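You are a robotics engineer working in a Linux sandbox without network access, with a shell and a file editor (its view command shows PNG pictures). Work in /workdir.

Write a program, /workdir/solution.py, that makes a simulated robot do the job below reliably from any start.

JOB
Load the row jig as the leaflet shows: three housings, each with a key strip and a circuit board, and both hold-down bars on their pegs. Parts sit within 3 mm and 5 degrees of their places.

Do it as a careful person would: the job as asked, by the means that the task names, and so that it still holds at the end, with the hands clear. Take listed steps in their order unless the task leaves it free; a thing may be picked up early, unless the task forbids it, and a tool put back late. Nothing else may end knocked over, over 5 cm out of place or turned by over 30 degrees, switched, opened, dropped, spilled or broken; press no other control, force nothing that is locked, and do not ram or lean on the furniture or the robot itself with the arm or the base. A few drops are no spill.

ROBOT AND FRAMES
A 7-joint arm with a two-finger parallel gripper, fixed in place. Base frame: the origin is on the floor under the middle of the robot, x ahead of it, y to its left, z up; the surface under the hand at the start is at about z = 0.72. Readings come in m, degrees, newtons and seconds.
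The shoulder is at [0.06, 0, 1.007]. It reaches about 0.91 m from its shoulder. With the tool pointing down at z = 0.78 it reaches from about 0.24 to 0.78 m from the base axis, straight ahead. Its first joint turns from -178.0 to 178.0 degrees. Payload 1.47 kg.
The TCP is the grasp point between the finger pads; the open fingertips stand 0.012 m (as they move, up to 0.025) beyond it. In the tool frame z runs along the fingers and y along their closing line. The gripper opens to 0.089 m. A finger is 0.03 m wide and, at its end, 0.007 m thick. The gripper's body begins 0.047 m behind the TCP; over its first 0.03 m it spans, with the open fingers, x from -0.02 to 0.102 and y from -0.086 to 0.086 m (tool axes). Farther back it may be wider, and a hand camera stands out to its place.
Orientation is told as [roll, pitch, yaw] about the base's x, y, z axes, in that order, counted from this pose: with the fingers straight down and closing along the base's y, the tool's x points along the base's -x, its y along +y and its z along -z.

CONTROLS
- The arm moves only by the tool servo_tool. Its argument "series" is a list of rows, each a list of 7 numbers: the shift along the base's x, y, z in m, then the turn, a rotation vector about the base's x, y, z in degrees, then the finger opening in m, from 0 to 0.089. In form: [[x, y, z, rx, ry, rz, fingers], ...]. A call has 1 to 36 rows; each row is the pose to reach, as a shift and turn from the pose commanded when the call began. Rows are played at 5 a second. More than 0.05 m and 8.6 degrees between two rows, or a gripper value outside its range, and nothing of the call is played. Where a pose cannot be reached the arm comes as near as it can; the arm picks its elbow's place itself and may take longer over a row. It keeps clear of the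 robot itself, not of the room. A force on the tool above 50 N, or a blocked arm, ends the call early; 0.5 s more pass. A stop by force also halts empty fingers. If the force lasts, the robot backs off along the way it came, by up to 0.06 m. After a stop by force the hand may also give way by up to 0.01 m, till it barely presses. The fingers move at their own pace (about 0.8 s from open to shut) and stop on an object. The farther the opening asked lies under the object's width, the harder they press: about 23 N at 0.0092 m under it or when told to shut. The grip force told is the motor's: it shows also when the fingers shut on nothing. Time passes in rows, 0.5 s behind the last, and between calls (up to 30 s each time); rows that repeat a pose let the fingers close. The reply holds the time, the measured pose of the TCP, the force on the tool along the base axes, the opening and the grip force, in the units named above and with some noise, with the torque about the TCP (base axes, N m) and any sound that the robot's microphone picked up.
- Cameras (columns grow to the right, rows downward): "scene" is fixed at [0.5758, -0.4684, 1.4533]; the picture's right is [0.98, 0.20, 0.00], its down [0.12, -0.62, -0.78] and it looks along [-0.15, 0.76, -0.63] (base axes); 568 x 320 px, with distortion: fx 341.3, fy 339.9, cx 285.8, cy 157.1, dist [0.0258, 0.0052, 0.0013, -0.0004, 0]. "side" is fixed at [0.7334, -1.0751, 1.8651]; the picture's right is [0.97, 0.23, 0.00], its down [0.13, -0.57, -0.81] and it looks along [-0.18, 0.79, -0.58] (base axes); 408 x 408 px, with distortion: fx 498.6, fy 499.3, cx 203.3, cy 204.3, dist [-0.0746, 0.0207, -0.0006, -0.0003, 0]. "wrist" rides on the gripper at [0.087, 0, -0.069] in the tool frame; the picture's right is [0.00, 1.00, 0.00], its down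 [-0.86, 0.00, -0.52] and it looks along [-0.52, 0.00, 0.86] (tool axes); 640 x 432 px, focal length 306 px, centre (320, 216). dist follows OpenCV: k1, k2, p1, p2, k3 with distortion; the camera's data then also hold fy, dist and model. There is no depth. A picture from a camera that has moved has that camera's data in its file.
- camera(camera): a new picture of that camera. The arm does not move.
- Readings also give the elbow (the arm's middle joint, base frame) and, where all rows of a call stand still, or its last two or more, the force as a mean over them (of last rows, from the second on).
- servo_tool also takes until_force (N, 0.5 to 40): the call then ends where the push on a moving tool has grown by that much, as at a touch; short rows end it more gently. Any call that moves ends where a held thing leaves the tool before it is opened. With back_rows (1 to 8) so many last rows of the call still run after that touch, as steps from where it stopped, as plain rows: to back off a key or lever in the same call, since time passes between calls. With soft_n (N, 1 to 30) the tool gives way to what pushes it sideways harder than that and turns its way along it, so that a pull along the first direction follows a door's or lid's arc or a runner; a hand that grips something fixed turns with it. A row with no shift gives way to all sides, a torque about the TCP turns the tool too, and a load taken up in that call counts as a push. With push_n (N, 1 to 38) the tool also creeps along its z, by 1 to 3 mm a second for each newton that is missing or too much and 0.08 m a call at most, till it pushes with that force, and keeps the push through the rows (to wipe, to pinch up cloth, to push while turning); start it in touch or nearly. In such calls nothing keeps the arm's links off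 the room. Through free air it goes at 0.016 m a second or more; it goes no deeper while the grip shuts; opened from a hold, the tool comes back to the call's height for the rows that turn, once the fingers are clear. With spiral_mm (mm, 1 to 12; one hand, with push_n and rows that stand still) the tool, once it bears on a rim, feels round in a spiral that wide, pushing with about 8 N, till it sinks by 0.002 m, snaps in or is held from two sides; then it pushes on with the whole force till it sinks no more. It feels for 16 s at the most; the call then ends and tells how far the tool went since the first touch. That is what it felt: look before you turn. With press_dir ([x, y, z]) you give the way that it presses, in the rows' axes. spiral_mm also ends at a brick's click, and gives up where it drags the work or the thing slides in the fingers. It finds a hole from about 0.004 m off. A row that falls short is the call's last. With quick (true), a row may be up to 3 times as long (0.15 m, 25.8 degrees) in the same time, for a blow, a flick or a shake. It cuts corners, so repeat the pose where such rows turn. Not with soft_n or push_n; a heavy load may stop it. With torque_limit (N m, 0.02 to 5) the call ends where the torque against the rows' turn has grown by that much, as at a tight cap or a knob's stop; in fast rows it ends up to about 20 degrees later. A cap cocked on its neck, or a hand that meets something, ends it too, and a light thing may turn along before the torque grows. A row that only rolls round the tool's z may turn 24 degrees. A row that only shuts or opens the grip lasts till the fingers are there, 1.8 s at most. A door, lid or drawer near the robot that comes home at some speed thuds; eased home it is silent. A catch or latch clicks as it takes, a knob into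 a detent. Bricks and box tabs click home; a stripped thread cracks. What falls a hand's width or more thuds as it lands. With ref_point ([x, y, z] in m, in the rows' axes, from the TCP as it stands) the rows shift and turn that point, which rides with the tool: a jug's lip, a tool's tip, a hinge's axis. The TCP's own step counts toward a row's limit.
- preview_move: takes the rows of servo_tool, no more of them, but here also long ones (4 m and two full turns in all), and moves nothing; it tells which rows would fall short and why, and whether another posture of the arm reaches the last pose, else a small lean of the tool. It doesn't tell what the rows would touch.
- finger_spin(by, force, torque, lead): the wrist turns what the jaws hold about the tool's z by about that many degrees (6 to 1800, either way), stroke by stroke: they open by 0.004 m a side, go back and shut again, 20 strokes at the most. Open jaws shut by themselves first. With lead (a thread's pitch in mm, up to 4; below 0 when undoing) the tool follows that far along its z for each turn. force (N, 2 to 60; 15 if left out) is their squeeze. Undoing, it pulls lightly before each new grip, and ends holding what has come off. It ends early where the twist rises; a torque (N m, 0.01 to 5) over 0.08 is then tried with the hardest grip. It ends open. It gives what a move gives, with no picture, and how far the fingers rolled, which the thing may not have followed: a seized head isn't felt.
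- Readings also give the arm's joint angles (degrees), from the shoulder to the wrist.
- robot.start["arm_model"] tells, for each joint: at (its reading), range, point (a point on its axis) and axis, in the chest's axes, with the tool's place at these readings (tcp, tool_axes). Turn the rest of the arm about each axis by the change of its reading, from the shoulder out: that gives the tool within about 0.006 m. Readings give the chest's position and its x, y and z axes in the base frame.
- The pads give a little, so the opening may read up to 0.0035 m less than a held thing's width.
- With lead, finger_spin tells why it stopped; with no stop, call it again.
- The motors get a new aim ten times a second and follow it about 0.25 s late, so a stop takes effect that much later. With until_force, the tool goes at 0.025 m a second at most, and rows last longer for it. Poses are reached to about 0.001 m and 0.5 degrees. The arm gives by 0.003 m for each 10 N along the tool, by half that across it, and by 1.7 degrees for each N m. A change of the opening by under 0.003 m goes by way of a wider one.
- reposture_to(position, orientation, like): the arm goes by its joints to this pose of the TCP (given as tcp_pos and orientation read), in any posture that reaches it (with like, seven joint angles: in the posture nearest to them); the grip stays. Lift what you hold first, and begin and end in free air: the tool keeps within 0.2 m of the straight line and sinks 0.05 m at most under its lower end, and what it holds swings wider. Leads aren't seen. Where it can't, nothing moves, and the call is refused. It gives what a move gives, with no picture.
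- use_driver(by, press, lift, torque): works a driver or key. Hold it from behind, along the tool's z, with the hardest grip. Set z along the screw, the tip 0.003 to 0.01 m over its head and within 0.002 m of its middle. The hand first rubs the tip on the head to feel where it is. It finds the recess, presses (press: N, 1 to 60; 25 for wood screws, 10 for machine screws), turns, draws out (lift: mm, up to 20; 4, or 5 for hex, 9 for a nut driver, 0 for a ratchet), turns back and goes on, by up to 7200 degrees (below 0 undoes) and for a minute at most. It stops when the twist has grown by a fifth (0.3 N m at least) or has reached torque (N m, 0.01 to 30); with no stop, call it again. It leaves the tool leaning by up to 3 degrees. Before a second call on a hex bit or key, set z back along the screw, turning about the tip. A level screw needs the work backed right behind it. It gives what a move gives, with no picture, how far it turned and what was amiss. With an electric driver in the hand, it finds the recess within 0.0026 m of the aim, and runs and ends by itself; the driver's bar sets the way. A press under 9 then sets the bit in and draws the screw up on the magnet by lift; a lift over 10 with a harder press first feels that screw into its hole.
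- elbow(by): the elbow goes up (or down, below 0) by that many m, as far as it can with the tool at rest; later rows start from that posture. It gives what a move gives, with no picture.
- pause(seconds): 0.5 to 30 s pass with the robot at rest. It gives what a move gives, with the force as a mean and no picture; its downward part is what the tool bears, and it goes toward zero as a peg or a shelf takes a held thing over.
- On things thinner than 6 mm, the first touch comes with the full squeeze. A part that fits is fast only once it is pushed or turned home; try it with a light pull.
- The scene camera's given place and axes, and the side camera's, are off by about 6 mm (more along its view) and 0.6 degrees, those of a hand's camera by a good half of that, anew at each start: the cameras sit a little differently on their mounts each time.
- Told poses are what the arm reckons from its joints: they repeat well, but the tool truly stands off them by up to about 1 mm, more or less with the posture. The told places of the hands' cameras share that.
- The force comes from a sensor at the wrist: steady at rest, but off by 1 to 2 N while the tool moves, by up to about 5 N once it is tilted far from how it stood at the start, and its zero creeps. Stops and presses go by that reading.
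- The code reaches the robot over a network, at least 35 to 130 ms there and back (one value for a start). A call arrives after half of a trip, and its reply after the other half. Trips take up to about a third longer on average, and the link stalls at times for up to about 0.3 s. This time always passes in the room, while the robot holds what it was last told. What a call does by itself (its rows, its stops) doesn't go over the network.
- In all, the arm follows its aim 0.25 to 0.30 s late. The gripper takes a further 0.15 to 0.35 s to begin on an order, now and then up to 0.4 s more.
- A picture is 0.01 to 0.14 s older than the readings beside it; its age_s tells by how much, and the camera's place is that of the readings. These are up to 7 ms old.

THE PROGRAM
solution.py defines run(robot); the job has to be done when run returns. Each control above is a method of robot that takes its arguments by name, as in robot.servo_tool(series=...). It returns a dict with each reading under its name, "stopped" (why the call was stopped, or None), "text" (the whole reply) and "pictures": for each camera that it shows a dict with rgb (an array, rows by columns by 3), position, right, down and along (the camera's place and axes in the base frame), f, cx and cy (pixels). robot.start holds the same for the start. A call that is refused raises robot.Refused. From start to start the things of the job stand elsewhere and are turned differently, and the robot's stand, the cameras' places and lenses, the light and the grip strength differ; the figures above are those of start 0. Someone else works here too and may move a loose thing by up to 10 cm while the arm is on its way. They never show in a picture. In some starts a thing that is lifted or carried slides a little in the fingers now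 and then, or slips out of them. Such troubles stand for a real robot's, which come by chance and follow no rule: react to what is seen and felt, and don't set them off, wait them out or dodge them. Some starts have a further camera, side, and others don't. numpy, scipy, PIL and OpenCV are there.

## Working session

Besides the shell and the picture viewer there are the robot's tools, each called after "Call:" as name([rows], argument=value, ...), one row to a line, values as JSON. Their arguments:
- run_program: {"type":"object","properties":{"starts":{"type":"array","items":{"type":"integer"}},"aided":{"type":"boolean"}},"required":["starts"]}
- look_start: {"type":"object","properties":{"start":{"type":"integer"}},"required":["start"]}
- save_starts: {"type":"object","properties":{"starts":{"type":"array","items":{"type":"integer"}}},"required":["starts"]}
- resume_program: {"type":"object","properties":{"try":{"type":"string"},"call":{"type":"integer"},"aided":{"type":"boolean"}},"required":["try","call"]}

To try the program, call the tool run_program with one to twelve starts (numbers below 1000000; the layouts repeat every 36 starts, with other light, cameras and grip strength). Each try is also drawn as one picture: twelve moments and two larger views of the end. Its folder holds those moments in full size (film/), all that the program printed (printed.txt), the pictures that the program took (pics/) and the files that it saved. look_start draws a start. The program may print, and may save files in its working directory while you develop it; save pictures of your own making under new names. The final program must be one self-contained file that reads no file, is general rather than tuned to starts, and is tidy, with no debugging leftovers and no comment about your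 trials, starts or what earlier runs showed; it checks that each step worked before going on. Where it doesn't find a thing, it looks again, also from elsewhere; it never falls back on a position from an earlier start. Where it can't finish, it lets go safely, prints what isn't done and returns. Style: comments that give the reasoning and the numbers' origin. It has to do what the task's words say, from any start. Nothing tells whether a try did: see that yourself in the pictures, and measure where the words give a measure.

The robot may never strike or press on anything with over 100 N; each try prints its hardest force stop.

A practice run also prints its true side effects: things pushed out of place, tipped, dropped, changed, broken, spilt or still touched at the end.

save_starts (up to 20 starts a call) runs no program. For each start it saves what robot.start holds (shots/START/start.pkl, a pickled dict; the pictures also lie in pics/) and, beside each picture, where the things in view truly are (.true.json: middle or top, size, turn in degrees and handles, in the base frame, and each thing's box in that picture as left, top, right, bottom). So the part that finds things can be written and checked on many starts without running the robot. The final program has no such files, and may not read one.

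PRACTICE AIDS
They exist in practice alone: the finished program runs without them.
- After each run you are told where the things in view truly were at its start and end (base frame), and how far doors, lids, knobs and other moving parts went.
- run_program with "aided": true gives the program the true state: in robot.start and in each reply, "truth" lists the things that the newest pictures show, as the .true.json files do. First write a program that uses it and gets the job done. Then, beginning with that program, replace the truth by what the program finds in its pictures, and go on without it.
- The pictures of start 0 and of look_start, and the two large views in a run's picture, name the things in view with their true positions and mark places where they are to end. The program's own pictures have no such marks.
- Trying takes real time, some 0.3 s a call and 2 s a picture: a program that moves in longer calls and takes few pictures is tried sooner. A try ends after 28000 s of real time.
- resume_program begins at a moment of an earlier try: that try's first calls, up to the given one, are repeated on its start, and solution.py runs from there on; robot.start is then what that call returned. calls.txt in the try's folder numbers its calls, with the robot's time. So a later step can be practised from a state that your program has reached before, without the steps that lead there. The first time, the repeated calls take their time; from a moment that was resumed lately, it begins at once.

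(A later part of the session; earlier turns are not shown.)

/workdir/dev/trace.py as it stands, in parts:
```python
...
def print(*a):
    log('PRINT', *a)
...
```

```bash
cd /workdir/dev; cp ../solution.py final_v13.py; cat > chk.py <<'E'
import numpy as np, sys
# true end places: housings (x,y,yaw), strips, boards, bars
D = {
541: ([(.488,.458,-45),(.363,.335,-45),(.426,.396,-45)],[(.378,.350,-45),(.441,.411,-45),(.503,.473,-45)],[(.364,.337,-45),(.488,.459,-45),(.427,.399,-45)],[(.358,.462),(.490,.329)],-45),
544: ([(.431,-.070,-90),(.343,-.070,-90),(.519,-.070,-90)],[(.363,-.070,-90),(.453,-.071,-90),(.541,-.070,-91)],[(.520,-.069,-90),(.345,-.071,-89),(.434,-.071,-90)],[(.430,.024),(.431,-.163)],-90),
547: ([(.327,.229,-45),(.451,.353,-45),(.390,.291,-45)],[(.342,.244,-45),(.404,.305,-45),(.466,.368,-45)],[(.327,.230,-45),(.390,.292,-46),(.452,.354,-46)],[(.322,.356),(.455,.223)],-45),
550: ([(.292,.334,-45),(.355,.396,-45),(.417,.459,-45)],[(.307,.349,-45),(.369,.411,-45),(.432,.474,-45)],[(.419,.461,-45),(.294,.335,-45),(.356,.398,-45)],[(.287,.461),(.419,.330)],-45),
553: ([(.293,.263,-45),(.355,.326,-45),(.417,.388,-45)],[(.307,.278,-45),(.370,.341,-45),(.432,.403,-45)],[(.294,.265,-45),(.355,.326,-44),(.418,.390,-45)],[(.420,.258),(.287,.391)],-45),
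556: ([(.319,.361,-45),(.257,.299,-45),(.382,.423,-45)],[(.272,.313,-45),(.334,.376,-45),(.397,.439,-45)],[(.257,.300,-45),(.383,.424,-44),(.320,.363,-45)],[(.253,.427),(.384,.294)],-45),
559: ([(.318,.360,-45),(.258,.299,-45),(.382,.423,-45)],[(.273,.314,-45),(.333,.375,-44),(.397,.438,-45)],[(.259,.300,-45),(.319,.362,-46),(.383,.425,-45)],[(.252,.426),(.385,.294)],-45),
562: ([(.344,-.020,-90),(.431,-.020,-90),(.519,-.019,-90)],[(.365,-.020,-90),(.453,-.020,-90),(.540,-.019,-90)],[(.345,-.019,-89),(.433,-.019,-89),(.522,-.019,-90)],[(.429,.074),(.429,-.113)],-90),
565: ([(.328,.228,-45),(.452,.353,-45),(.389,.289,-45)],[(.343,.243,-45),(.405,.304,-45),(.467,.367,-45)],[(.329,.230,-45),(.452,.354,-45),(.390,.290,-45)],[(.323,.356),(.455,.224)],-45),
568: ([(.328,.299,-45),(.452,.423,-45),(.389,.361,-45)],[(.343,.314,-45),(.404,.376,-45),(.467,.439,-45)],[(.329,.300,-45),(.391,.362,-44),(.454,.426,-45)],[(.455,.294),(.323,.426)],-45),
571: ([(.328,.299,-45),(.390,.361,-45),(.453,.423,-45)],[(.343,.313,-45),(.405,.376,-45),(.468,.438,-45)],[(.453,.424,-45),(.328,.300,-45),(.391,.363,-44)],[(.323,.427),(.455,.295)],-45),
574: ([(.257,.369,-45),(.319,.432,-45),(.382,.494,-45)],[(.272,.384,-45),(.334,.447,-45),(.397,.509,-45)],[(.257,.370,-45),(.383,.495,-46),(.320,.433,-46)],[(.252,.497),(.384,.364)],-45),
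}
def check(D):
  for k,(H,S,B,R,yaw) in D.items():
    a=np.radians(yaw); M=np.array([[np.cos(a),np.sin(a)],[-np.sin(a),np.cos(a)]])
    f=lambda L:np.array(sorted((M@np.array(p[:2])*1000 for p in L),key=lambda q:q[1]))
    h,s,b,r=f(H),f(S),f(B),f(R)
    c=(r.sum(0)+2*np.array([0,.8])+h.sum(0))/5
    rows=np.array([(0,-88),(0,0),(0,88)])+c
    n=lambda d:np.linalg.norm(d,axis=1).max()
    print(k,'housing %.1f strip %.1f board %.1f (to its housing %.1f) bar %.1f  yaw %d'%(n(h-rows),n(s-rows-(0,21.2)),n(b-rows-(-.5,1.85)),n(b-h-(-.5,1.85)),n(np.abs(r-c-(0,-.8))-(93.5,0)),max(abs(p[2]-yaw) for p in H+S+B)))
if __name__=='__main__': check(D)
E
python3 chk.py
```

```text
541 housing 1.0 strip 1.0 board 1.4 (to its housing 1.3) bar 0.9  yaw 0
544 housing 0.2 strip 1.4 board 2.0 (to its housing 1.9) bar 0.7  yaw 1
547 housing 0.9 strip 0.7 board 1.0 (to its housing 1.2) bar 1.0  yaw 1
550 housing 0.8 strip 0.8 board 1.8 (to its housing 1.2) bar 0.9  yaw 0
553 housing 0.7 strip 0.7 board 1.2 (to its housing 1.9) bar 0.9  yaw 1
556 housing 0.6 strip 0.9 board 1.1 (to its housing 1.2) bar 0.8  yaw 1
559 housing 1.4 strip 1.4 board 1.2 (to its housing 0.7) bar 0.6  yaw 1
562 housing 1.3 strip 1.2 board 1.4 (to its housing 1.3) bar 0.9  yaw 1
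565 housing 1.4 strip 1.3 board 2.0 (to its housing 1.2) bar 0.5  yaw 0
568 housing 0.7 strip 1.0 board 1.8 (to its housing 1.7) bar 0.4  yaw 1
571 housing 0.9 strip 1.0 board 1.1 (to its housing 1.2) bar 0.7  yaw 1
574 housing 0.8 strip 0.8 board 1.1 (to its housing 1.2) bar 0.9  yaw 1
```

View /workdir/runs/075_start562/film.png

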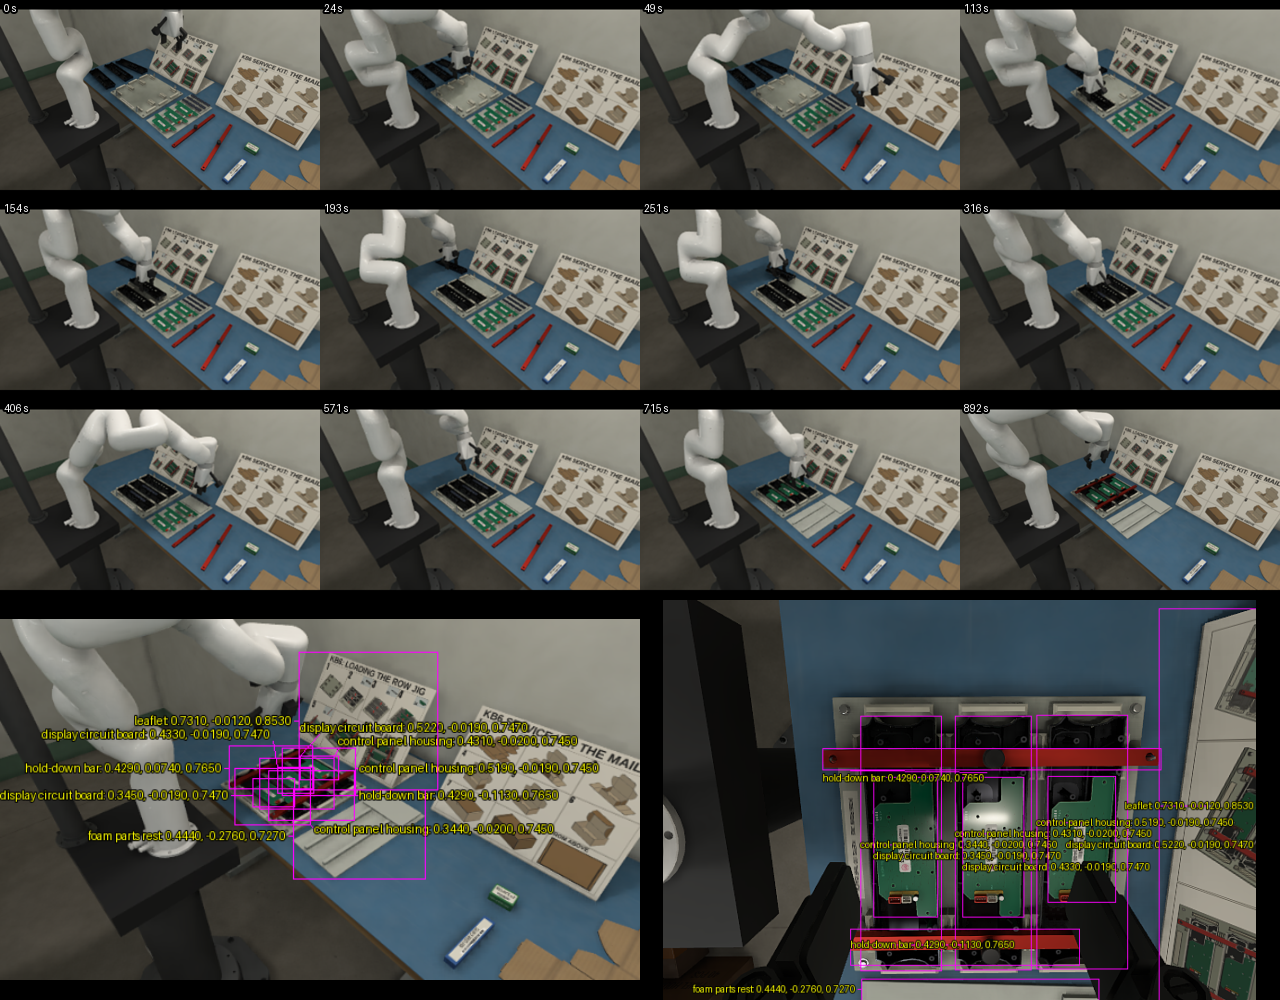

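View /workdir/runs/075_start550/film.png

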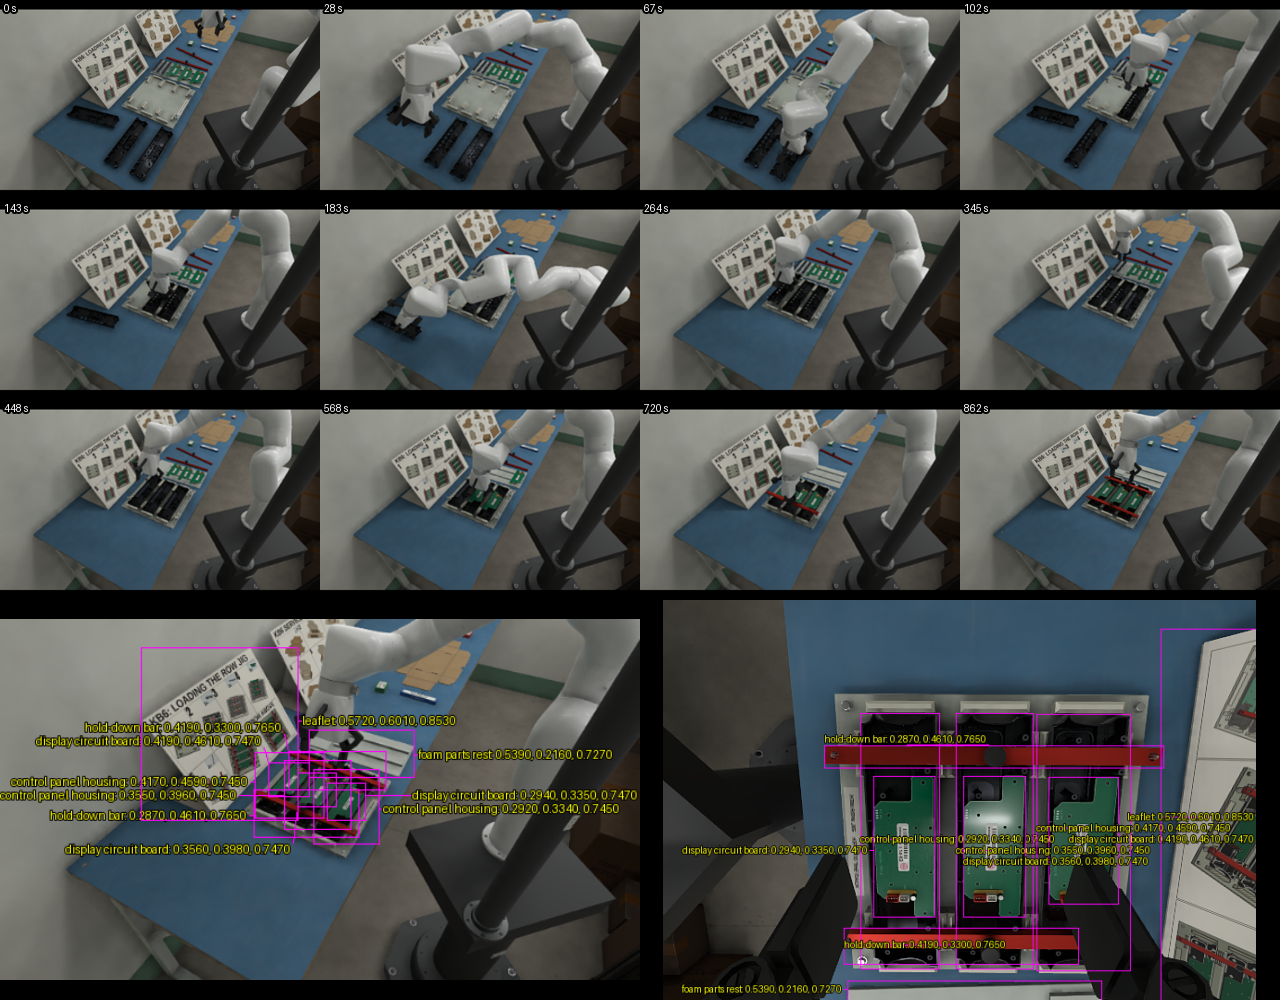

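Call:
run_program(starts=[542,545,548,551,554,557,560,563,566,569,572,575], aided=false)

```text
start 542: the program ran to its end; ended at 691 s after 412 calls; force stops 0; side effects: none; picture: runs/076_start542/film.png
truly, at the start (base frame, m): control panel housing middle [0.124, 0.524, 0.735], turned -41.0 degrees; rubber key strip middle [0.66, 0.277, 0.735], turned -42.0 degrees; display circuit board middle [0.516, 0.121, 0.738], turned -44.0 degrees; control panel housing middle [0.191, 0.621, 0.735], turned -36.0 degrees; rubber key strip middle [0.685, 0.3, 0.735], turned -43.0 degrees; display circuit board middle [0.57, 0.178, 0.738], turned -42.0 degrees; control panel housing middle [0.287, 0.737, 0.735], turned -45.0 degrees; rubber key strip middle [0.709, 0.324, 0.735], turned -43.0 degrees; display circuit board middle [0.623, 0.235, 0.738], turned -44.0 degrees; hold-down bar middle [0.698, 0.138, 0.735], turned -44.0 degrees; hold-down bar middle [0.712, 0.069, 0.735], turned -51.0 degrees
truly, at the end (base frame, m): control panel housing middle [0.363, 0.334, 0.745], turned -45.0 degrees; rubber key strip middle [0.378, 0.349, 0.737], turned -46.0 degrees; display circuit board middle [0.489, 0.46, 0.747], turned -46.0 degrees; control panel housing middle [0.426, 0.397, 0.745], turned -45.0 degrees; rubber key strip middle [0.441, 0.412, 0.737], turned -45.0 degrees; display circuit board middle [0.365, 0.335, 0.747], turned -45.0 degrees; control panel housing middle [0.487, 0.458, 0.745], turned -45.0 degrees; rubber key strip middle [0.503, 0.473, 0.737], turned -45.0 degrees; display circuit board middle [0.427, 0.398, 0.747], turned -45.0 degrees; hold-down bar middle [0.358, 0.462, 0.765], turned -45.0 degrees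; hold-down bar middle [0.491, 0.33, 0.765], turned -45.0 degrees; leaflet middle [0.636, 0.607, 0.853], turned -45.0 degrees; foam parts rest middle [0.604, 0.214, 0.727], turned -43.0 degrees
truly, parts that move: mailer left inner wall turns from 90 (shut) to 0 (open) degrees: 0 at the start, 0 to 0 on the way, 0 at the end; mailer left wall top turns from 90 (shut) to 0 (open) degrees: 0 at the start, 0 to 0 on the way, 0 at the end
The jig is loaded.

start 545: the program ran to its end; ended at 845 s after 490 calls; force stops 0; side effects: none; picture: runs/076_start545/film.png
truly, at the start (base frame, m): control panel housing middle [0.085, 0.438, 0.735], turned -50.0 degrees; rubber key strip middle [0.637, 0.172, 0.735], turned -47.0 degrees; display circuit board middle [0.482, 0.028, 0.738], turned -48.0 degrees; control panel housing middle [0.161, 0.52, 0.735], turned -48.0 degrees; rubber key strip middle [0.663, 0.193, 0.735], turned -48.0 degrees; display circuit board middle [0.539, 0.08, 0.738], turned -46.0 degrees; control panel housing middle [0.238, 0.607, 0.735], turned -36.0 degrees; rubber key strip middle [0.689, 0.215, 0.735], turned -47.0 degrees; display circuit board middle [0.597, 0.133, 0.738], turned -48.0 degrees; hold-down bar middle [0.652, 0.027, 0.735], turned -45.0 degrees; hold-down bar middle [0.757, -0.046, 0.735], turned 117.0 degrees; leaflet middle [0.537, 0.555, 0.853], turned -44.0 degrees; foam parts rest middle [0.576, 0.113, 0.727], turned -47.0 degrees
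truly, at the end (base frame, m): control panel housing middle [0.328, 0.228, 0.745], turned -45.0 degrees; rubber key strip middle [0.343, 0.243, 0.737], turned -45.0 degrees; display circuit board middle [0.33, 0.23, 0.747], turned -44.0 degrees; control panel housing middle [0.39, 0.291, 0.745], turned -45.0 degrees; rubber key strip middle [0.405, 0.306, 0.737], turned -45.0 degrees; display circuit board middle [0.39, 0.292, 0.747], turned -45.0 degrees; control panel housing middle [0.452, 0.353, 0.745], turned -45.0 degrees; rubber key strip middle [0.467, 0.368, 0.737], turned -45.0 degrees; display circuit board middle [0.454, 0.355, 0.747], turned -45.0 degrees; hold-down bar middle [0.324, 0.356, 0.765], turned -45.0 degrees; hold-down bar middle [0.455, 0.223, 0.765], turned 135.0 degrees; leaflet middle [0.537, 0.555, 0.853], turned -44.0 degrees; foam parts rest middle [0.576, 0.113, 0.727], turned -47.0 degrees
truly, parts that move: mailer left inner wall turns from 90 (shut) to 0 (open) degrees: 0 at the start, 0 to 0 on the way, 0 at the end; mailer left wall top turns from 90 (shut) to 0 (open) degrees: 0 at the start, 0 to 0 on the way, 0 at the end; mailer left outer wall turns from 90 (shut) to 0 (open) degrees: 0 at the start, 0 to 0 on the way, 0 at the end
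back housing: it slipped out of the fingers
front key strip: it slipped out of the fingers
right hold-down bar: it slipped out of the fingers
The jig is loaded.

start 548: the program ran to its end; ended at 814 s after 493 calls; force stops 0; side effects: none; picture: runs/076_start548/film.png
truly, at the start (base frame, m): control panel housing middle [0.132, 0.402, 0.735], turned -42.0 degrees; rubber key strip middle [0.679, 0.149, 0.735], turned -43.0 degrees; display circuit board middle [0.533, -0.006, 0.738], turned -45.0 degrees; control panel housing middle [0.199, 0.503, 0.735], turned -47.0 degrees; rubber key strip middle [0.704, 0.171, 0.735], turned -44.0 degrees; display circuit board middle [0.587, 0.051, 0.738], turned -42.0 degrees; control panel housing middle [0.303, 0.634, 0.735], turned 102.0 degrees; rubber key strip middle [0.728, 0.194, 0.735], turned -43.0 degrees; display circuit board middle [0.641, 0.107, 0.738], turned -44.0 degrees; hold-down bar middle [0.684, -0.023, 0.735], turned -45.0 degrees; hold-down bar middle [0.761, -0.05, 0.735], turned -33.0 degrees; foam parts rest middle [0.622, 0.086, 0.727], turned -44.0 degrees
truly, at the end (base frame, m): control panel housing middle [0.362, 0.192, 0.745], turned -45.0 degrees; rubber key strip middle [0.377, 0.207, 0.737], turned -45.0 degrees; display circuit board middle [0.362, 0.196, 0.747], turned -45.0 degrees; control panel housing middle [0.424, 0.256, 0.745], turned -45.0 degrees; rubber key strip middle [0.438, 0.271, 0.737], turned -44.0 degrees; display circuit board middle [0.424, 0.258, 0.747], turned -45.0 degrees; control panel housing middle [0.487, 0.317, 0.745], turned -45.0 degrees; rubber key strip middle [0.502, 0.332, 0.737], turned -45.0 degrees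; display circuit board middle [0.487, 0.319, 0.747], turned -45.0 degrees; hold-down bar middle [0.358, 0.32, 0.765], turned -45.0 degrees; hold-down bar middle [0.491, 0.188, 0.765], turned -45.0 degrees; leaflet middle [0.636, 0.466, 0.853], turned -45.0 degrees; foam parts rest middle [0.622, 0.086, 0.727], turned -44.0 degrees
truly, parts that move: mailer left inner wall turns from 90 (shut) to 0 (open) degrees: 0 at the start, 0 to 0 on the way, 0 at the end
front housing: it slipped out of the fingers
middle circuit board: it slipped out of the fingers
back circuit board: it slipped out of the fingers
back circuit board: the fingers meet something
back circuit board: the fingers meet something
The jig is loaded.

start 551: the program ran to its end; ended at 871 s after 505 calls; force stops 0; side effects: none; picture: runs/076_start551/film.png
truly, at the start (base frame, m): control panel housing middle [0.316, 0.264, 0.735], turned -97.0 degrees; rubber key strip middle [0.505, -0.331, 0.735], turned -89.0 degrees; display circuit board middle [0.292, -0.332, 0.738], turned -91.0 degrees; control panel housing middle [0.434, 0.239, 0.735], turned -92.0 degrees; rubber key strip middle [0.538, -0.333, 0.735], turned -90.0 degrees; display circuit board middle [0.37, -0.332, 0.738], turned -89.0 degrees; control panel housing middle [0.535, 0.263, 0.735], turned 93.0 degrees; rubber key strip middle [0.572, -0.335, 0.735], turned -90.0 degrees; display circuit board middle [0.448, -0.332, 0.738], turned -91.0 degrees; hold-down bar middle [0.415, -0.479, 0.735], turned -80.0 degrees; hold-down bar middle [0.413, -0.562, 0.735], turned 92.0 degrees
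truly, at the end (base frame, m): control panel housing middle [0.52, -0.07, 0.745], turned -90.0 degrees; rubber key strip middle [0.364, -0.069, 0.737], turned -90.0 degrees; display circuit board middle [0.346, -0.068, 0.747], turned -90.0 degrees; control panel housing middle [0.343, -0.07, 0.745], turned -90.0 degrees; rubber key strip middle [0.452, -0.07, 0.737], turned -90.0 degrees; display circuit board middle [0.522, -0.069, 0.747], turned -90.0 degrees; control panel housing middle [0.431, -0.07, 0.745], turned -90.0 degrees; rubber key strip middle [0.541, -0.069, 0.737], turned -90.0 degrees; display circuit board middle [0.434, -0.069, 0.747], turned -91.0 degrees; hold-down bar middle [0.43, 0.024, 0.765], turned -90.0 degrees; hold-down bar middle [0.43, -0.163, 0.765], turned 90.0 degrees; leaflet middle [0.729, -0.07, 0.853], turned -90.0 degrees; foam parts rest middle [0.42, -0.333, 0.727], turned -90.0 degrees
truly, parts that move: mailer left inner wall turns from 90 (shut) to 0 (open) degrees: 0 at the start, 0 to 0 on the way, 0 at the end; mailer left wall top turns from 90 (shut) to 0 (open) degrees: 0 at the start, 0 to 0 on the way, 0 at the end
middle housing: it slipped out of the fingers
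The jig is loaded.

start 554: the program ran to its end; ended at 747 s after 452 calls; force stops 0; side effects: none; picture: runs/076_start554/film.png
truly, at the start (base frame, m): control panel housing middle [0.334, 0.406, 0.735], turned -92.0 degrees; rubber key strip middle [0.512, -0.183, 0.735], turned -84.0 degrees; display circuit board middle [0.301, -0.205, 0.738], turned -85.0 degrees; control panel housing middle [0.445, 0.403, 0.735], turned -92.0 degrees; rubber key strip middle [0.546, -0.182, 0.735], turned -85.0 degrees; display circuit board middle [0.379, -0.197, 0.738], turned -83.0 degrees; control panel housing middle [0.558, 0.39, 0.735], turned -91.0 degrees; rubber key strip middle [0.579, -0.181, 0.735], turned -84.0 degrees; display circuit board middle [0.456, -0.19, 0.738], turned -85.0 degrees; hold-down bar middle [0.409, -0.447, 0.735], turned 84.0 degrees; hold-down bar middle [0.468, -0.339, 0.735], turned -94.0 degrees; leaflet middle [0.724, 0.085, 0.853], turned -90.0 degrees
truly, at the end (base frame, m): control panel housing middle [0.343, 0.079, 0.745], turned -90.0 degrees; rubber key strip middle [0.364, 0.08, 0.737], turned -90.0 degrees; display circuit board middle [0.52, 0.079, 0.747], turned -90.0 degrees; control panel housing middle [0.431, 0.08, 0.745], turned -90.0 degrees; rubber key strip middle [0.452, 0.08, 0.737], turned -90.0 degrees; display circuit board middle [0.344, 0.079, 0.747], turned -89.0 degrees; control panel housing middle [0.518, 0.079, 0.745], turned -90.0 degrees; rubber key strip middle [0.539, 0.079, 0.737], turned -90.0 degrees; display circuit board middle [0.434, 0.079, 0.747], turned -89.0 degrees; hold-down bar middle [0.43, -0.014, 0.765], turned 90.0 degrees; hold-down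 bar middle [0.431, 0.174, 0.765], turned -90.0 degrees; leaflet middle [0.724, 0.085, 0.853], turned -90.0 degrees; foam parts rest middle [0.428, -0.194, 0.727], turned -84.0 degrees
truly, parts that move: mailer left inner wall turns from 90 (shut) to 0 (open) degrees: 0 at the start, 0 to 0 on the way, 0 at the end; mailer left wall top turns from 90 (shut) to 0 (open) degrees: 0 at the start, 0 to 0 on the way, 0 at the end
The jig is loaded.

start 557: the program ran to its end; ended at 736 s after 441 calls; force stops 0; side effects: none; picture: runs/076_start557/film.png
truly, at the start (base frame, m): control panel housing middle [0.055, 0.458, 0.735], turned -40.0 degrees; rubber key strip middle [0.605, 0.208, 0.735], turned -44.0 degrees; display circuit board middle [0.455, 0.058, 0.738], turned -46.0 degrees; control panel housing middle [0.115, 0.549, 0.735], turned -43.0 degrees; rubber key strip middle [0.63, 0.231, 0.735], turned -46.0 degrees; display circuit board middle [0.51, 0.113, 0.738], turned -44.0 degrees; control panel housing middle [0.209, 0.621, 0.735], turned -52.0 degrees; rubber key strip middle [0.655, 0.253, 0.735], turned -45.0 degrees; display circuit board middle [0.566, 0.168, 0.738], turned -46.0 degrees; hold-down bar middle [0.623, 0.072, 0.735], turned -45.0 degrees; hold-down bar middle [0.703, -0.012, 0.735], turned -49.0 degrees; foam parts rest middle [0.546, 0.147, 0.727], turned -45.0 degrees
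truly, at the end (base frame, m): control panel housing middle [0.292, 0.263, 0.745], turned -45.0 degrees; rubber key strip middle [0.307, 0.278, 0.737], turned -45.0 degrees; display circuit board middle [0.294, 0.265, 0.747], turned -45.0 degrees; control panel housing middle [0.355, 0.325, 0.745], turned -45.0 degrees; rubber key strip middle [0.369, 0.34, 0.737], turned -45.0 degrees; display circuit board middle [0.356, 0.327, 0.747], turned -45.0 degrees; control panel housing middle [0.416, 0.388, 0.745], turned -45.0 degrees; rubber key strip middle [0.431, 0.403, 0.737], turned -45.0 degrees; display circuit board middle [0.418, 0.389, 0.747], turned -46.0 degrees; hold-down bar middle [0.287, 0.391, 0.765], turned -45.0 degrees; hold-down bar middle [0.419, 0.259, 0.765], turned -45.0 degrees; leaflet middle [0.562, 0.529, 0.853], turned -45.0 degrees; foam parts rest middle [0.546, 0.147, 0.727], turned -45.0 degrees
truly, parts that move: mailer left inner wall turns from 90 (shut) to 0 (open) degrees: 0 at the start, 0 to 0 on the way, 0 at the end
The jig is loaded.

start 560: the program ran to its end; ended at 750 s after 444 calls; force stops 0; side effects: none; picture: runs/076_start560/film.png
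truly, at the start (base frame, m): control panel housing middle [0.327, 0.351, 0.735], turned -86.0 degrees; rubber key strip middle [0.525, -0.23, 0.735], turned -89.0 degrees; display circuit board middle [0.313, -0.231, 0.738], turned -91.0 degrees; control panel housing middle [0.446, 0.355, 0.735], turned -91.0 degrees; rubber key strip middle [0.559, -0.232, 0.735], turned -91.0 degrees; display circuit board middle [0.391, -0.231, 0.738], turned -89.0 degrees; control panel housing middle [0.559, 0.34, 0.735], turned -89.0 degrees; rubber key strip middle [0.592, -0.234, 0.735], turned -90.0 degrees; display circuit board middle [0.469, -0.231, 0.738], turned -91.0 degrees; hold-down bar middle [0.44, -0.366, 0.735], turned -98.0 degrees; hold-down bar middle [0.467, -0.45, 0.735], turned -83.0 degrees; foam parts rest middle [0.44, -0.232, 0.727], turned -90.0 degrees; relay carton middle [0.5, -0.588, 0.73], turned -86.0 degrees; key carton middle [0.355, -0.595, 0.728], turned -2.0 degrees; leaflet middle [0.739, -0.515, 0.853], turned -90.0 degrees
truly, at the end (base frame, m): control panel housing middle [0.342, 0.031, 0.745], turned -90.0 degrees; rubber key strip middle [0.363, 0.031, 0.737], turned -90.0 degrees; display circuit board middle [0.344, 0.032, 0.747], turned -90.0 degrees; control panel housing middle [0.43, 0.03, 0.745], turned -90.0 degrees; rubber key strip middle [0.451, 0.029, 0.737], turned -90.0 degrees; display circuit board middle [0.431, 0.031, 0.747], turned -90.0 degrees; control panel housing middle [0.519, 0.03, 0.745], turned -90.0 degrees; rubber key strip middle [0.54, 0.03, 0.737], turned -90.0 degrees; display circuit board middle [0.521, 0.031, 0.747], turned -90.0 degrees; hold-down bar middle [0.431, 0.124, 0.765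], turned -90.0 degrees; hold-down bar middle [0.43, -0.063, 0.765], turned -90.0 degrees; leaflet middle [0.716, 0.097, 0.853], turned -90.0 degrees; foam parts rest middle [0.44, -0.232, 0.727], turned -90.0 degrees
truly, parts that move: mailer left inner wall turns from 90 (shut) to 0 (open) degrees: 0 at the start, 0 to 0 on the way, 0 at the end
The jig is loaded.

start 563: the program ran to its end; ended at 809 s after 499 calls; force stops 0; side effects: none; picture: runs/076_start563/film.png
truly, at the start (base frame, m): control panel housing middle [0.035, 0.478, 0.735], turned -52.0 degrees; rubber key strip middle [0.602, 0.201, 0.735], turned -47.0 degrees; display circuit board middle [0.446, 0.057, 0.738], turned -49.0 degrees; control panel housing middle [0.149, 0.552, 0.735], turned -44.0 degrees; rubber key strip middle [0.629, 0.222, 0.735], turned -48.0 degrees; display circuit board middle [0.504, 0.11, 0.738], turned -47.0 degrees; control panel housing middle [0.22, 0.62, 0.735], turned -47.0 degrees; rubber key strip middle [0.655, 0.243, 0.735], turned -47.0 degrees; display circuit board middle [0.561, 0.162, 0.738], turned -48.0 degrees; hold-down bar middle [0.722, -0.012, 0.735], turned -42.0 degrees; hold-down bar middle [0.653, 0.078, 0.735], turned -42.0 degrees; leaflet middle [0.565, 0.536, 0.853], turned -45.0 degrees
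truly, at the end (base frame, m): control panel housing middle [0.417, 0.388, 0.745], turned -45.0 degrees; rubber key strip middle [0.307, 0.28, 0.737], turned -45.0 degrees; display circuit board middle [0.295, 0.266, 0.747], turned -45.0 degrees; control panel housing middle [0.292, 0.264, 0.745], turned -45.0 degrees; rubber key strip middle [0.37, 0.341, 0.737], turned -45.0 degrees; display circuit board middle [0.357, 0.328, 0.747], turned -45.0 degrees; control panel housing middle [0.355, 0.326, 0.745], turned -45.0 degrees; rubber key strip middle [0.433, 0.404, 0.737], turned -45.0 degrees; display circuit board middle [0.419, 0.39, 0.747], turned -45.0 degrees; hold-down bar middle [0.419, 0.259, 0.765], turned -45.0 degrees; hold-down bar middle [0.287, 0.391, 0.765], turned -45.0 degrees; leaflet middle [0.565, 0.536, 0.853], turned -45.0 degrees; foam parts rest middle [0.541, 0.142, 0.727], turned -48.0 degrees
truly, parts that move: mailer left inner wall turns from 90 (shut) to 0 (open) degrees: 0 at the start, 0 to 0 on the way, 0 at the end; mailer left wall top turns from 90 (shut) to 0 (open) degrees: 0 at the start, 0 to 0 on the way, 0 at the end
The jig is loaded.

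start 566: the program ran to its end; ended at 703 s after 439 calls; force stops 0; side effects: none; picture: runs/076_start566/film.png
truly, at the start (base frame, m): control panel housing middle [0.176, 0.514, 0.735], turned -47.0 degrees; rubber key strip middle [0.698, 0.245, 0.735], turned -44.0 degrees; display circuit board middle [0.549, 0.094, 0.738], turned -46.0 degrees; control panel housing middle [0.237, 0.588, 0.735], turned -42.0 degrees; rubber key strip middle [0.724, 0.268, 0.735], turned -45.0 degrees; display circuit board middle [0.604, 0.15, 0.738], turned -44.0 degrees; control panel housing middle [0.308, 0.689, 0.735], turned -47.0 degrees; rubber key strip middle [0.749, 0.29, 0.735], turned -45.0 degrees; display circuit board middle [0.659, 0.205, 0.738], turned -46.0 degrees; hold-down bar middle [0.73, 0.116, 0.735], turned -46.0 degrees; hold-down bar middle [0.775, 0.047, 0.735], turned -62.0 degrees
truly, at the end (base frame, m): control panel housing middle [0.399, 0.299, 0.745], turned -45.0 degrees; rubber key strip middle [0.414, 0.314, 0.737], turned -46.0 degrees; display circuit board middle [0.525, 0.425, 0.747], turned -45.0 degrees; control panel housing middle [0.461, 0.361, 0.745], turned -45.0 degrees; rubber key strip middle [0.476, 0.376, 0.737], turned -45.0 degrees; display circuit board middle [0.4, 0.301, 0.747], turned -45.0 degrees; control panel housing middle [0.523, 0.423, 0.745], turned -45.0 degrees; rubber key strip middle [0.538, 0.437, 0.737], turned -44.0 degrees; display circuit board middle [0.463, 0.362, 0.747], turned -44.0 degrees; hold-down bar middle [0.393, 0.427, 0.765], turned -45.0 degrees; hold-down bar middle [0.526, 0.294, 0.765], turned -45.0 degrees; leaflet middle [0.656, 0.578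, 0.853], turned -45.0 degrees; foam parts rest middle [0.64, 0.184, 0.727], turned -45.0 degrees
truly, parts that move: mailer left inner wall turns from 90 (shut) to 0 (open) degrees: 0 at the start, 0 to 0 on the way, 0 at the end
The jig is loaded.

start 569: the program ran to its end; ended at 818 s after 503 calls; force stops 0; side effects: none; picture: runs/076_start569/film.png
truly, at the start (base frame, m): control panel housing middle [0.084, 0.584, 0.735], turned -41.0 degrees; rubber key strip middle [0.632, 0.313, 0.735], turned -47.0 degrees; display circuit board middle [0.477, 0.167, 0.738], turned -48.0 degrees; control panel housing middle [0.165, 0.653, 0.735], turned -47.0 degrees; rubber key strip middle [0.658, 0.334, 0.735], turned -48.0 degrees; display circuit board middle [0.534, 0.22, 0.738], turned -46.0 degrees; control panel housing middle [0.318, 0.796, 0.735], turned 29.0 degrees; rubber key strip middle [0.684, 0.355, 0.735], turned -47.0 degrees; display circuit board middle [0.591, 0.273, 0.738], turned -48.0 degrees; hold-down bar middle [0.685, 0.136, 0.735], turned -29.0 degrees; hold-down bar middle [0.797, 0.072, 0.735], turned -42.0 degrees; foam parts rest middle [0.571, 0.253, 0.727], turned -47.0 degrees
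truly, at the end (base frame, m): control panel housing middle [0.328, 0.369, 0.745], turned -45.0 degrees; rubber key strip middle [0.342, 0.384, 0.737], turned -45.0 degrees; display circuit board middle [0.329, 0.371, 0.747], turned -45.0 degrees; control panel housing middle [0.389, 0.432, 0.745], turned -45.0 degrees; rubber key strip middle [0.404, 0.447, 0.737], turned -45.0 degrees; display circuit board middle [0.453, 0.496, 0.747], turned -45.0 degrees; control panel housing middle [0.452, 0.494, 0.745], turned -45.0 degrees; rubber key strip middle [0.467, 0.509, 0.737], turned -45.0 degrees; display circuit board middle [0.39, 0.434, 0.747], turned -45.0 degrees; hold-down bar middle [0.322, 0.497, 0.765], turned -45.0 degrees; hold-down bar middle [0.455, 0.365, 0.765], turned -45.0 degrees; leaflet middle [0.609, 0.619, 0.853], turned -45.0 degrees; foam parts rest middle [0.571, 0.253, 0.727], turned -47.0 degrees
truly, parts that move: mailer left inner wall turns from 90 (shut) to 0 (open) degrees: 0 at the start, 0 to 0 on the way, 0 at the end; mailer left outer wall turns from 90 (shut) to 0 (open) degrees: 0 at the start, 0 to 0 on the way, 0 at the end; mailer left wall top turns from 90 (shut) to 0 (open) degrees: 0 at the start, 0 to 0 on the way, 0 at the end
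front housing: it is not where it was
back housing: the way is blocked
back key strip: it slipped out of the fingers
left hold-down bar: it slipped out of the fingers
The jig is loaded.

start 572: the program ran to its end; ended at 649 s after 375 calls; force stops 0; side effects: none; picture: runs/076_start572/film.png
truly, at the start (base frame, m): control panel housing middle [0.162, 0.479, 0.735], turned -29.0 degrees; rubber key strip middle [0.711, 0.244, 0.735], turned -44.0 degrees; display circuit board middle [0.561, 0.093, 0.738], turned -46.0 degrees; control panel housing middle [0.241, 0.588, 0.735], turned -49.0 degrees; rubber key strip middle [0.736, 0.266, 0.735], turned -46.0 degrees; display circuit board middle [0.616, 0.148, 0.738], turned -44.0 degrees; control panel housing middle [0.315, 0.656, 0.735], turned -44.0 degrees; rubber key strip middle [0.761, 0.288, 0.735], turned -45.0 degrees; display circuit board middle [0.672, 0.203, 0.738], turned -46.0 degrees; hold-down bar middle [0.741, 0.116, 0.735], turned -45.0 degrees; hold-down bar middle [0.777, 0.056, 0.735], turned -51.0 degrees
truly, at the end (base frame, m): control panel housing middle [0.398, 0.298, 0.745], turned -45.0 degrees; rubber key strip middle [0.413, 0.313, 0.737], turned -45.0 degrees; display circuit board middle [0.399, 0.299, 0.747], turned -44.0 degrees; control panel housing middle [0.46, 0.361, 0.745], turned -45.0 degrees; rubber key strip middle [0.474, 0.376, 0.737], turned -45.0 degrees; display circuit board middle [0.522, 0.426, 0.747], turned -43.0 degrees; control panel housing middle [0.522, 0.423, 0.745], turned -45.0 degrees; rubber key strip middle [0.537, 0.439, 0.737], turned -45.0 degrees; display circuit board middle [0.46, 0.363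, 0.747], turned -45.0 degrees; hold-down bar middle [0.393, 0.427, 0.765], turned -45.0 degrees; hold-down bar middle [0.525, 0.294, 0.765], turned -45.0 degrees; leaflet middle [0.617, 0.584, 0.853], turned -43.0 degrees; foam parts rest middle [0.652, 0.182, 0.727], turned -45.0 degrees
truly, parts that move: mailer left inner wall turns from 90 (shut) to 0 (open) degrees: 0 at the start, 0 to 0 on the way, 0 at the end
The jig is loaded.

start 575: the program ran to its end; ended at 798 s after 457 calls; force stops 0; side effects: none; picture: runs/076_start575/film.png
truly, at the start (base frame, m): control panel housing middle [0.048, 0.485, 0.735], turned -44.0 degrees; rubber key strip middle [0.606, 0.188, 0.735], turned -41.0 degrees; display circuit board middle [0.466, 0.028, 0.738], turned -42.0 degrees; control panel housing middle [0.129, 0.55, 0.735], turned -46.0 degrees; rubber key strip middle [0.629, 0.212, 0.735], turned -42.0 degrees; display circuit board middle [0.518, 0.086, 0.738], turned -40.0 degrees; control panel housing middle [0.187, 0.638, 0.735], turned -46.0 degrees; rubber key strip middle [0.653, 0.236, 0.735], turned -41.0 degrees; display circuit board middle [0.569, 0.145, 0.738], turned -42.0 degrees; hold-down bar middle [0.689, -0.03, 0.735], turned 145.0 degrees; hold-down bar middle [0.66, 0.04, 0.735], turned -44.0 degrees; foam parts rest middle [0.551, 0.123, 0.727], turned -41.0 degrees; leaflet middle [0.56, 0.537, 0.853], turned -45.0 degrees
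truly, at the end (base frame, m): control panel housing middle [0.355, 0.326, 0.745], turned -45.0 degrees; rubber key strip middle [0.307, 0.279, 0.737], turned -45.0 degrees; display circuit board middle [0.417, 0.391, 0.747], turned -45.0 degrees; control panel housing middle [0.293, 0.263, 0.745], turned -45.0 degrees; rubber key strip middle [0.369, 0.341, 0.737], turned -45.0 degrees; display circuit board middle [0.294, 0.266, 0.747], turned -45.0 degrees; control panel housing middle [0.417, 0.388, 0.745], turned -45.0 degrees; rubber key strip middle [0.432, 0.403, 0.737], turned -45.0 degrees; display circuit board middle [0.354, 0.327, 0.747], turned -45.0 degrees; hold-down bar middle [0.419, 0.259, 0.765], turned 135.0 degrees; hold-down bar middle [0.287, 0.391, 0.765], turned -45.0 degrees; leaflet middle [0.56, 0.537, 0.853], turned -45.0 degrees; foam parts rest middle [0.551, 0.123, 0.727], turned -41.0 degrees
truly, parts that move: mailer left inner wall turns from 90 (shut) to 0 (open) degrees: 0 at the start, 0 to 0 on the way, 0 at the end; mailer left wall top turns from 90 (shut) to 0 (open) degrees: 0 at the start, 0 to 0 on the way, 0 at the end; mailer left outer wall turns from 90 (shut) to 0 (open) degrees: 0 at the start, 0 to 0 on the way, 0 at the end
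front housing: it is not where it was
The jig is loaded.
```

```bash
cd /workdir/dev; cat > chk2.py <<'E'
from chk import check
D = {
542: ([(.363,.334,-45),(.426,.397,-45),(.487,.458,-45)],[(.378,.349,-46),(.441,.412,-45),(.503,.473,-45)],[(.489,.460,-46),(.365,.335,-45),(.427,.398,-45)],[(.358,.462),(.491,.330)],-45),
545: ([(.328,.228,-45),(.390,.291,-45),(.452,.353,-45)],[(.343,.243,-45),(.405,.306,-45),(.467,.368,-45)],[(.330,.230,-44),(.390,.292,-45),(.454,.355,-45)],[(.324,.356),(.455,.223)],-45),
548: ([(.362,.192,-45),(.424,.256,-45),(.487,.317,-45)],[(.377,.207,-45),(.438,.271,-44),(.502,.332,-45)],[(.362,.196,-45),(.424,.258,-45),(.487,.319,-45)],[(.358,.320),(.491,.188)],-45),
551: ([(.520,-.070,-90),(.343,-.070,-90),(.431,-.070,-90)],[(.364,-.069,-90),(.452,-.070,-90),(.541,-.069,-90)],[(.346,-.068,-90),(.522,-.069,-90),(.434,-.069,-91)],[(.430,.024),(.430,-.163)],-90),
554: ([(.343,.079,-90),(.431,.080,-90),(.518,.079,-90)],[(.364,.080,-90),(.452,.080,-90),(.539,.079,-90)],[(.520,.079,-90),(.344,.079,-89),(.434,.079,-89)],[(.430,-.014),(.431,.174)],-90),
557: ([(.292,.263,-45),(.355,.325,-45),(.416,.388,-45)],[(.307,.278,-45),(.369,.340,-45),(.431,.403,-45)],[(.294,.265,-45),(.356,.327,-45),(.418,.389,-46)],[(.287,.391),(.419,.259)],-45),
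560: ([(.342,.031,-90),(.430,.030,-90),(.519,.030,-90)],[(.363,.031,-90),(.451,.029,-90),(.540,.030,-90)],[(.344,.032,-90),(.431,.031,-90),(.521,.031,-90)],[(.431,.124),(.430,-.063)],-90),
563: ([(.417,.388,-45),(.292,.264,-45),(.355,.326,-45)],[(.307,.280,-45),(.370,.341,-45),(.433,.404,-45)],[(.295,.266,-45),(.357,.328,-45),(.419,.390,-45)],[(.419,.259),(.287,.391)],-45),
566: ([(.399,.299,-45),(.461,.361,-45),(.523,.423,-45)],[(.414,.314,-46),(.476,.376,-45),(.538,.437,-44)],[(.525,.425,-45),(.400,.301,-45),(.463,.362,-44)],[(.393,.427),(.526,.294)],-45),
569: ([(.328,.369,-45),(.389,.432,-45),(.452,.494,-45)],[(.342,.384,-45),(.404,.447,-45),(.467,.509,-45)],[(.329,.371,-45),(.453,.496,-45),(.390,.434,-45)],[(.322,.497),(.455,.365)],-45),
572: ([(.398,.298,-45),(.460,.361,-45),(.522,.423,-45)],[(.413,.313,-45),(.474,.376,-45),(.537,.439,-45)],[(.399,.299,-44),(.522,.426,-43),(.460,.363,-45)],[(.393,.427),(.525,.294)],-45),
575: ([(.355,.326,-45),(.293,.263,-45),(.417,.388,-45)],[(.307,.279,-45),(.369,.341,-45),(.432,.403,-45)],[(.417,.391,-45),(.294,.266,-45),(.354,.327,-45)],[(.419,.259),(.287,.391)],-45),
}
check(D)
E
python3 chk2.py; cmp ../solution.py final_v13.py && echo same; cat ../runs/07[56]_*/printed.txt | sed 's/^[a-z -]*: //' | sort | uniq -c; ls ../runs/076_start569/pics | wc -l; cat un.py | head -40
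```

```text
542 housing 1.0 strip 1.0 board 1.4 (to its housing 1.2) bar 0.5  yaw 1
545 housing 0.6 strip 0.6 board 1.3 (to its housing 1.2) bar 0.9  yaw 1
548 housing 1.3 strip 2.0 board 2.2 (to its housing 2.5) bar 0.8  yaw 1
551 housing 0.9 strip 1.0 board 1.7 (to its housing 1.9) bar 0.4  yaw 1
554 housing 1.1 strip 1.3 board 1.7 (to its housing 1.9) bar 1.3  yaw 1
557 housing 1.1 strip 0.4 board 1.3 (to its housing 1.2) bar 0.6  yaw 1
560 housing 0.9 strip 1.7 board 1.6 (to its housing 1.0) bar 1.1  yaw 0
563 housing 0.8 strip 1.8 board 2.2 (to its housing 2.1) bar 0.8  yaw 0
566 housing 0.6 strip 1.3 board 1.6 (to its housing 1.2) bar 1.0  yaw 1
569 housing 0.9 strip 0.6 board 0.8 (to its housing 0.3) bar 0.8  yaw 0
572 housing 0.7 strip 1.0 board 1.6 (to its housing 1.6) bar 0.6  yaw 2
575 housing 0.9 strip 0.6 board 1.6 (to its housing 2.1) bar 1.0  yaw 0
same
     24 The jig is loaded.
      1 it does not go into its place
      6 it is not where it was
     10 it slipped out of the fingers
      2 the fingers meet something
      2 the way is blocked
314
# helpers for a run without trace
from pics import *
class Un:
    def __init__(s,name,J):
        s.d=f'/workdir/runs/{name}'
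        L=[l.split() for l in open(s.d+'/calls.txt')]
        s.calls=[int(l[0]) for l in L if l[-1]=='camera']; s.time={int(l[0]):float(l[1]) for l in L}
        s.files=[f[:-4] for f in sorted(glob.glob(s.d+'/pics/*_wrist.png'),key=lambda f:int(f.split('/')[-1].split('_')[0]))][1:]
        s.fix,s.gain=np.eye(4),np.ones(3)
        views=[s.V(c) for c in s.calls[:5]]
        b=fit(JIG,J,views,LYING,((12,ROUGH),)+FAR,mount=True); s.J=b.pose; s.fix=inv(views[0].told)@views[0].camera
        plate = apply(s.J, np.array(list(product(range(-50, 51, 10), range(-50, 101, 10), [10]))) * MM)
        s.gain = 170 / np.median(sample(views[0].rgb, views[0].project(plate)[None])[0], 0)
    def V(s,c,opening=0.088): return View(geo.load(s.files[s.calls.index(c)]),opening,s.fix,s.gain)
    def list(s,a,b):
        for c in s.calls:
            if a<=c<=b: print(c,s.time[c],show(inv(s.J)@s.V(c).tool@DOWN))
```

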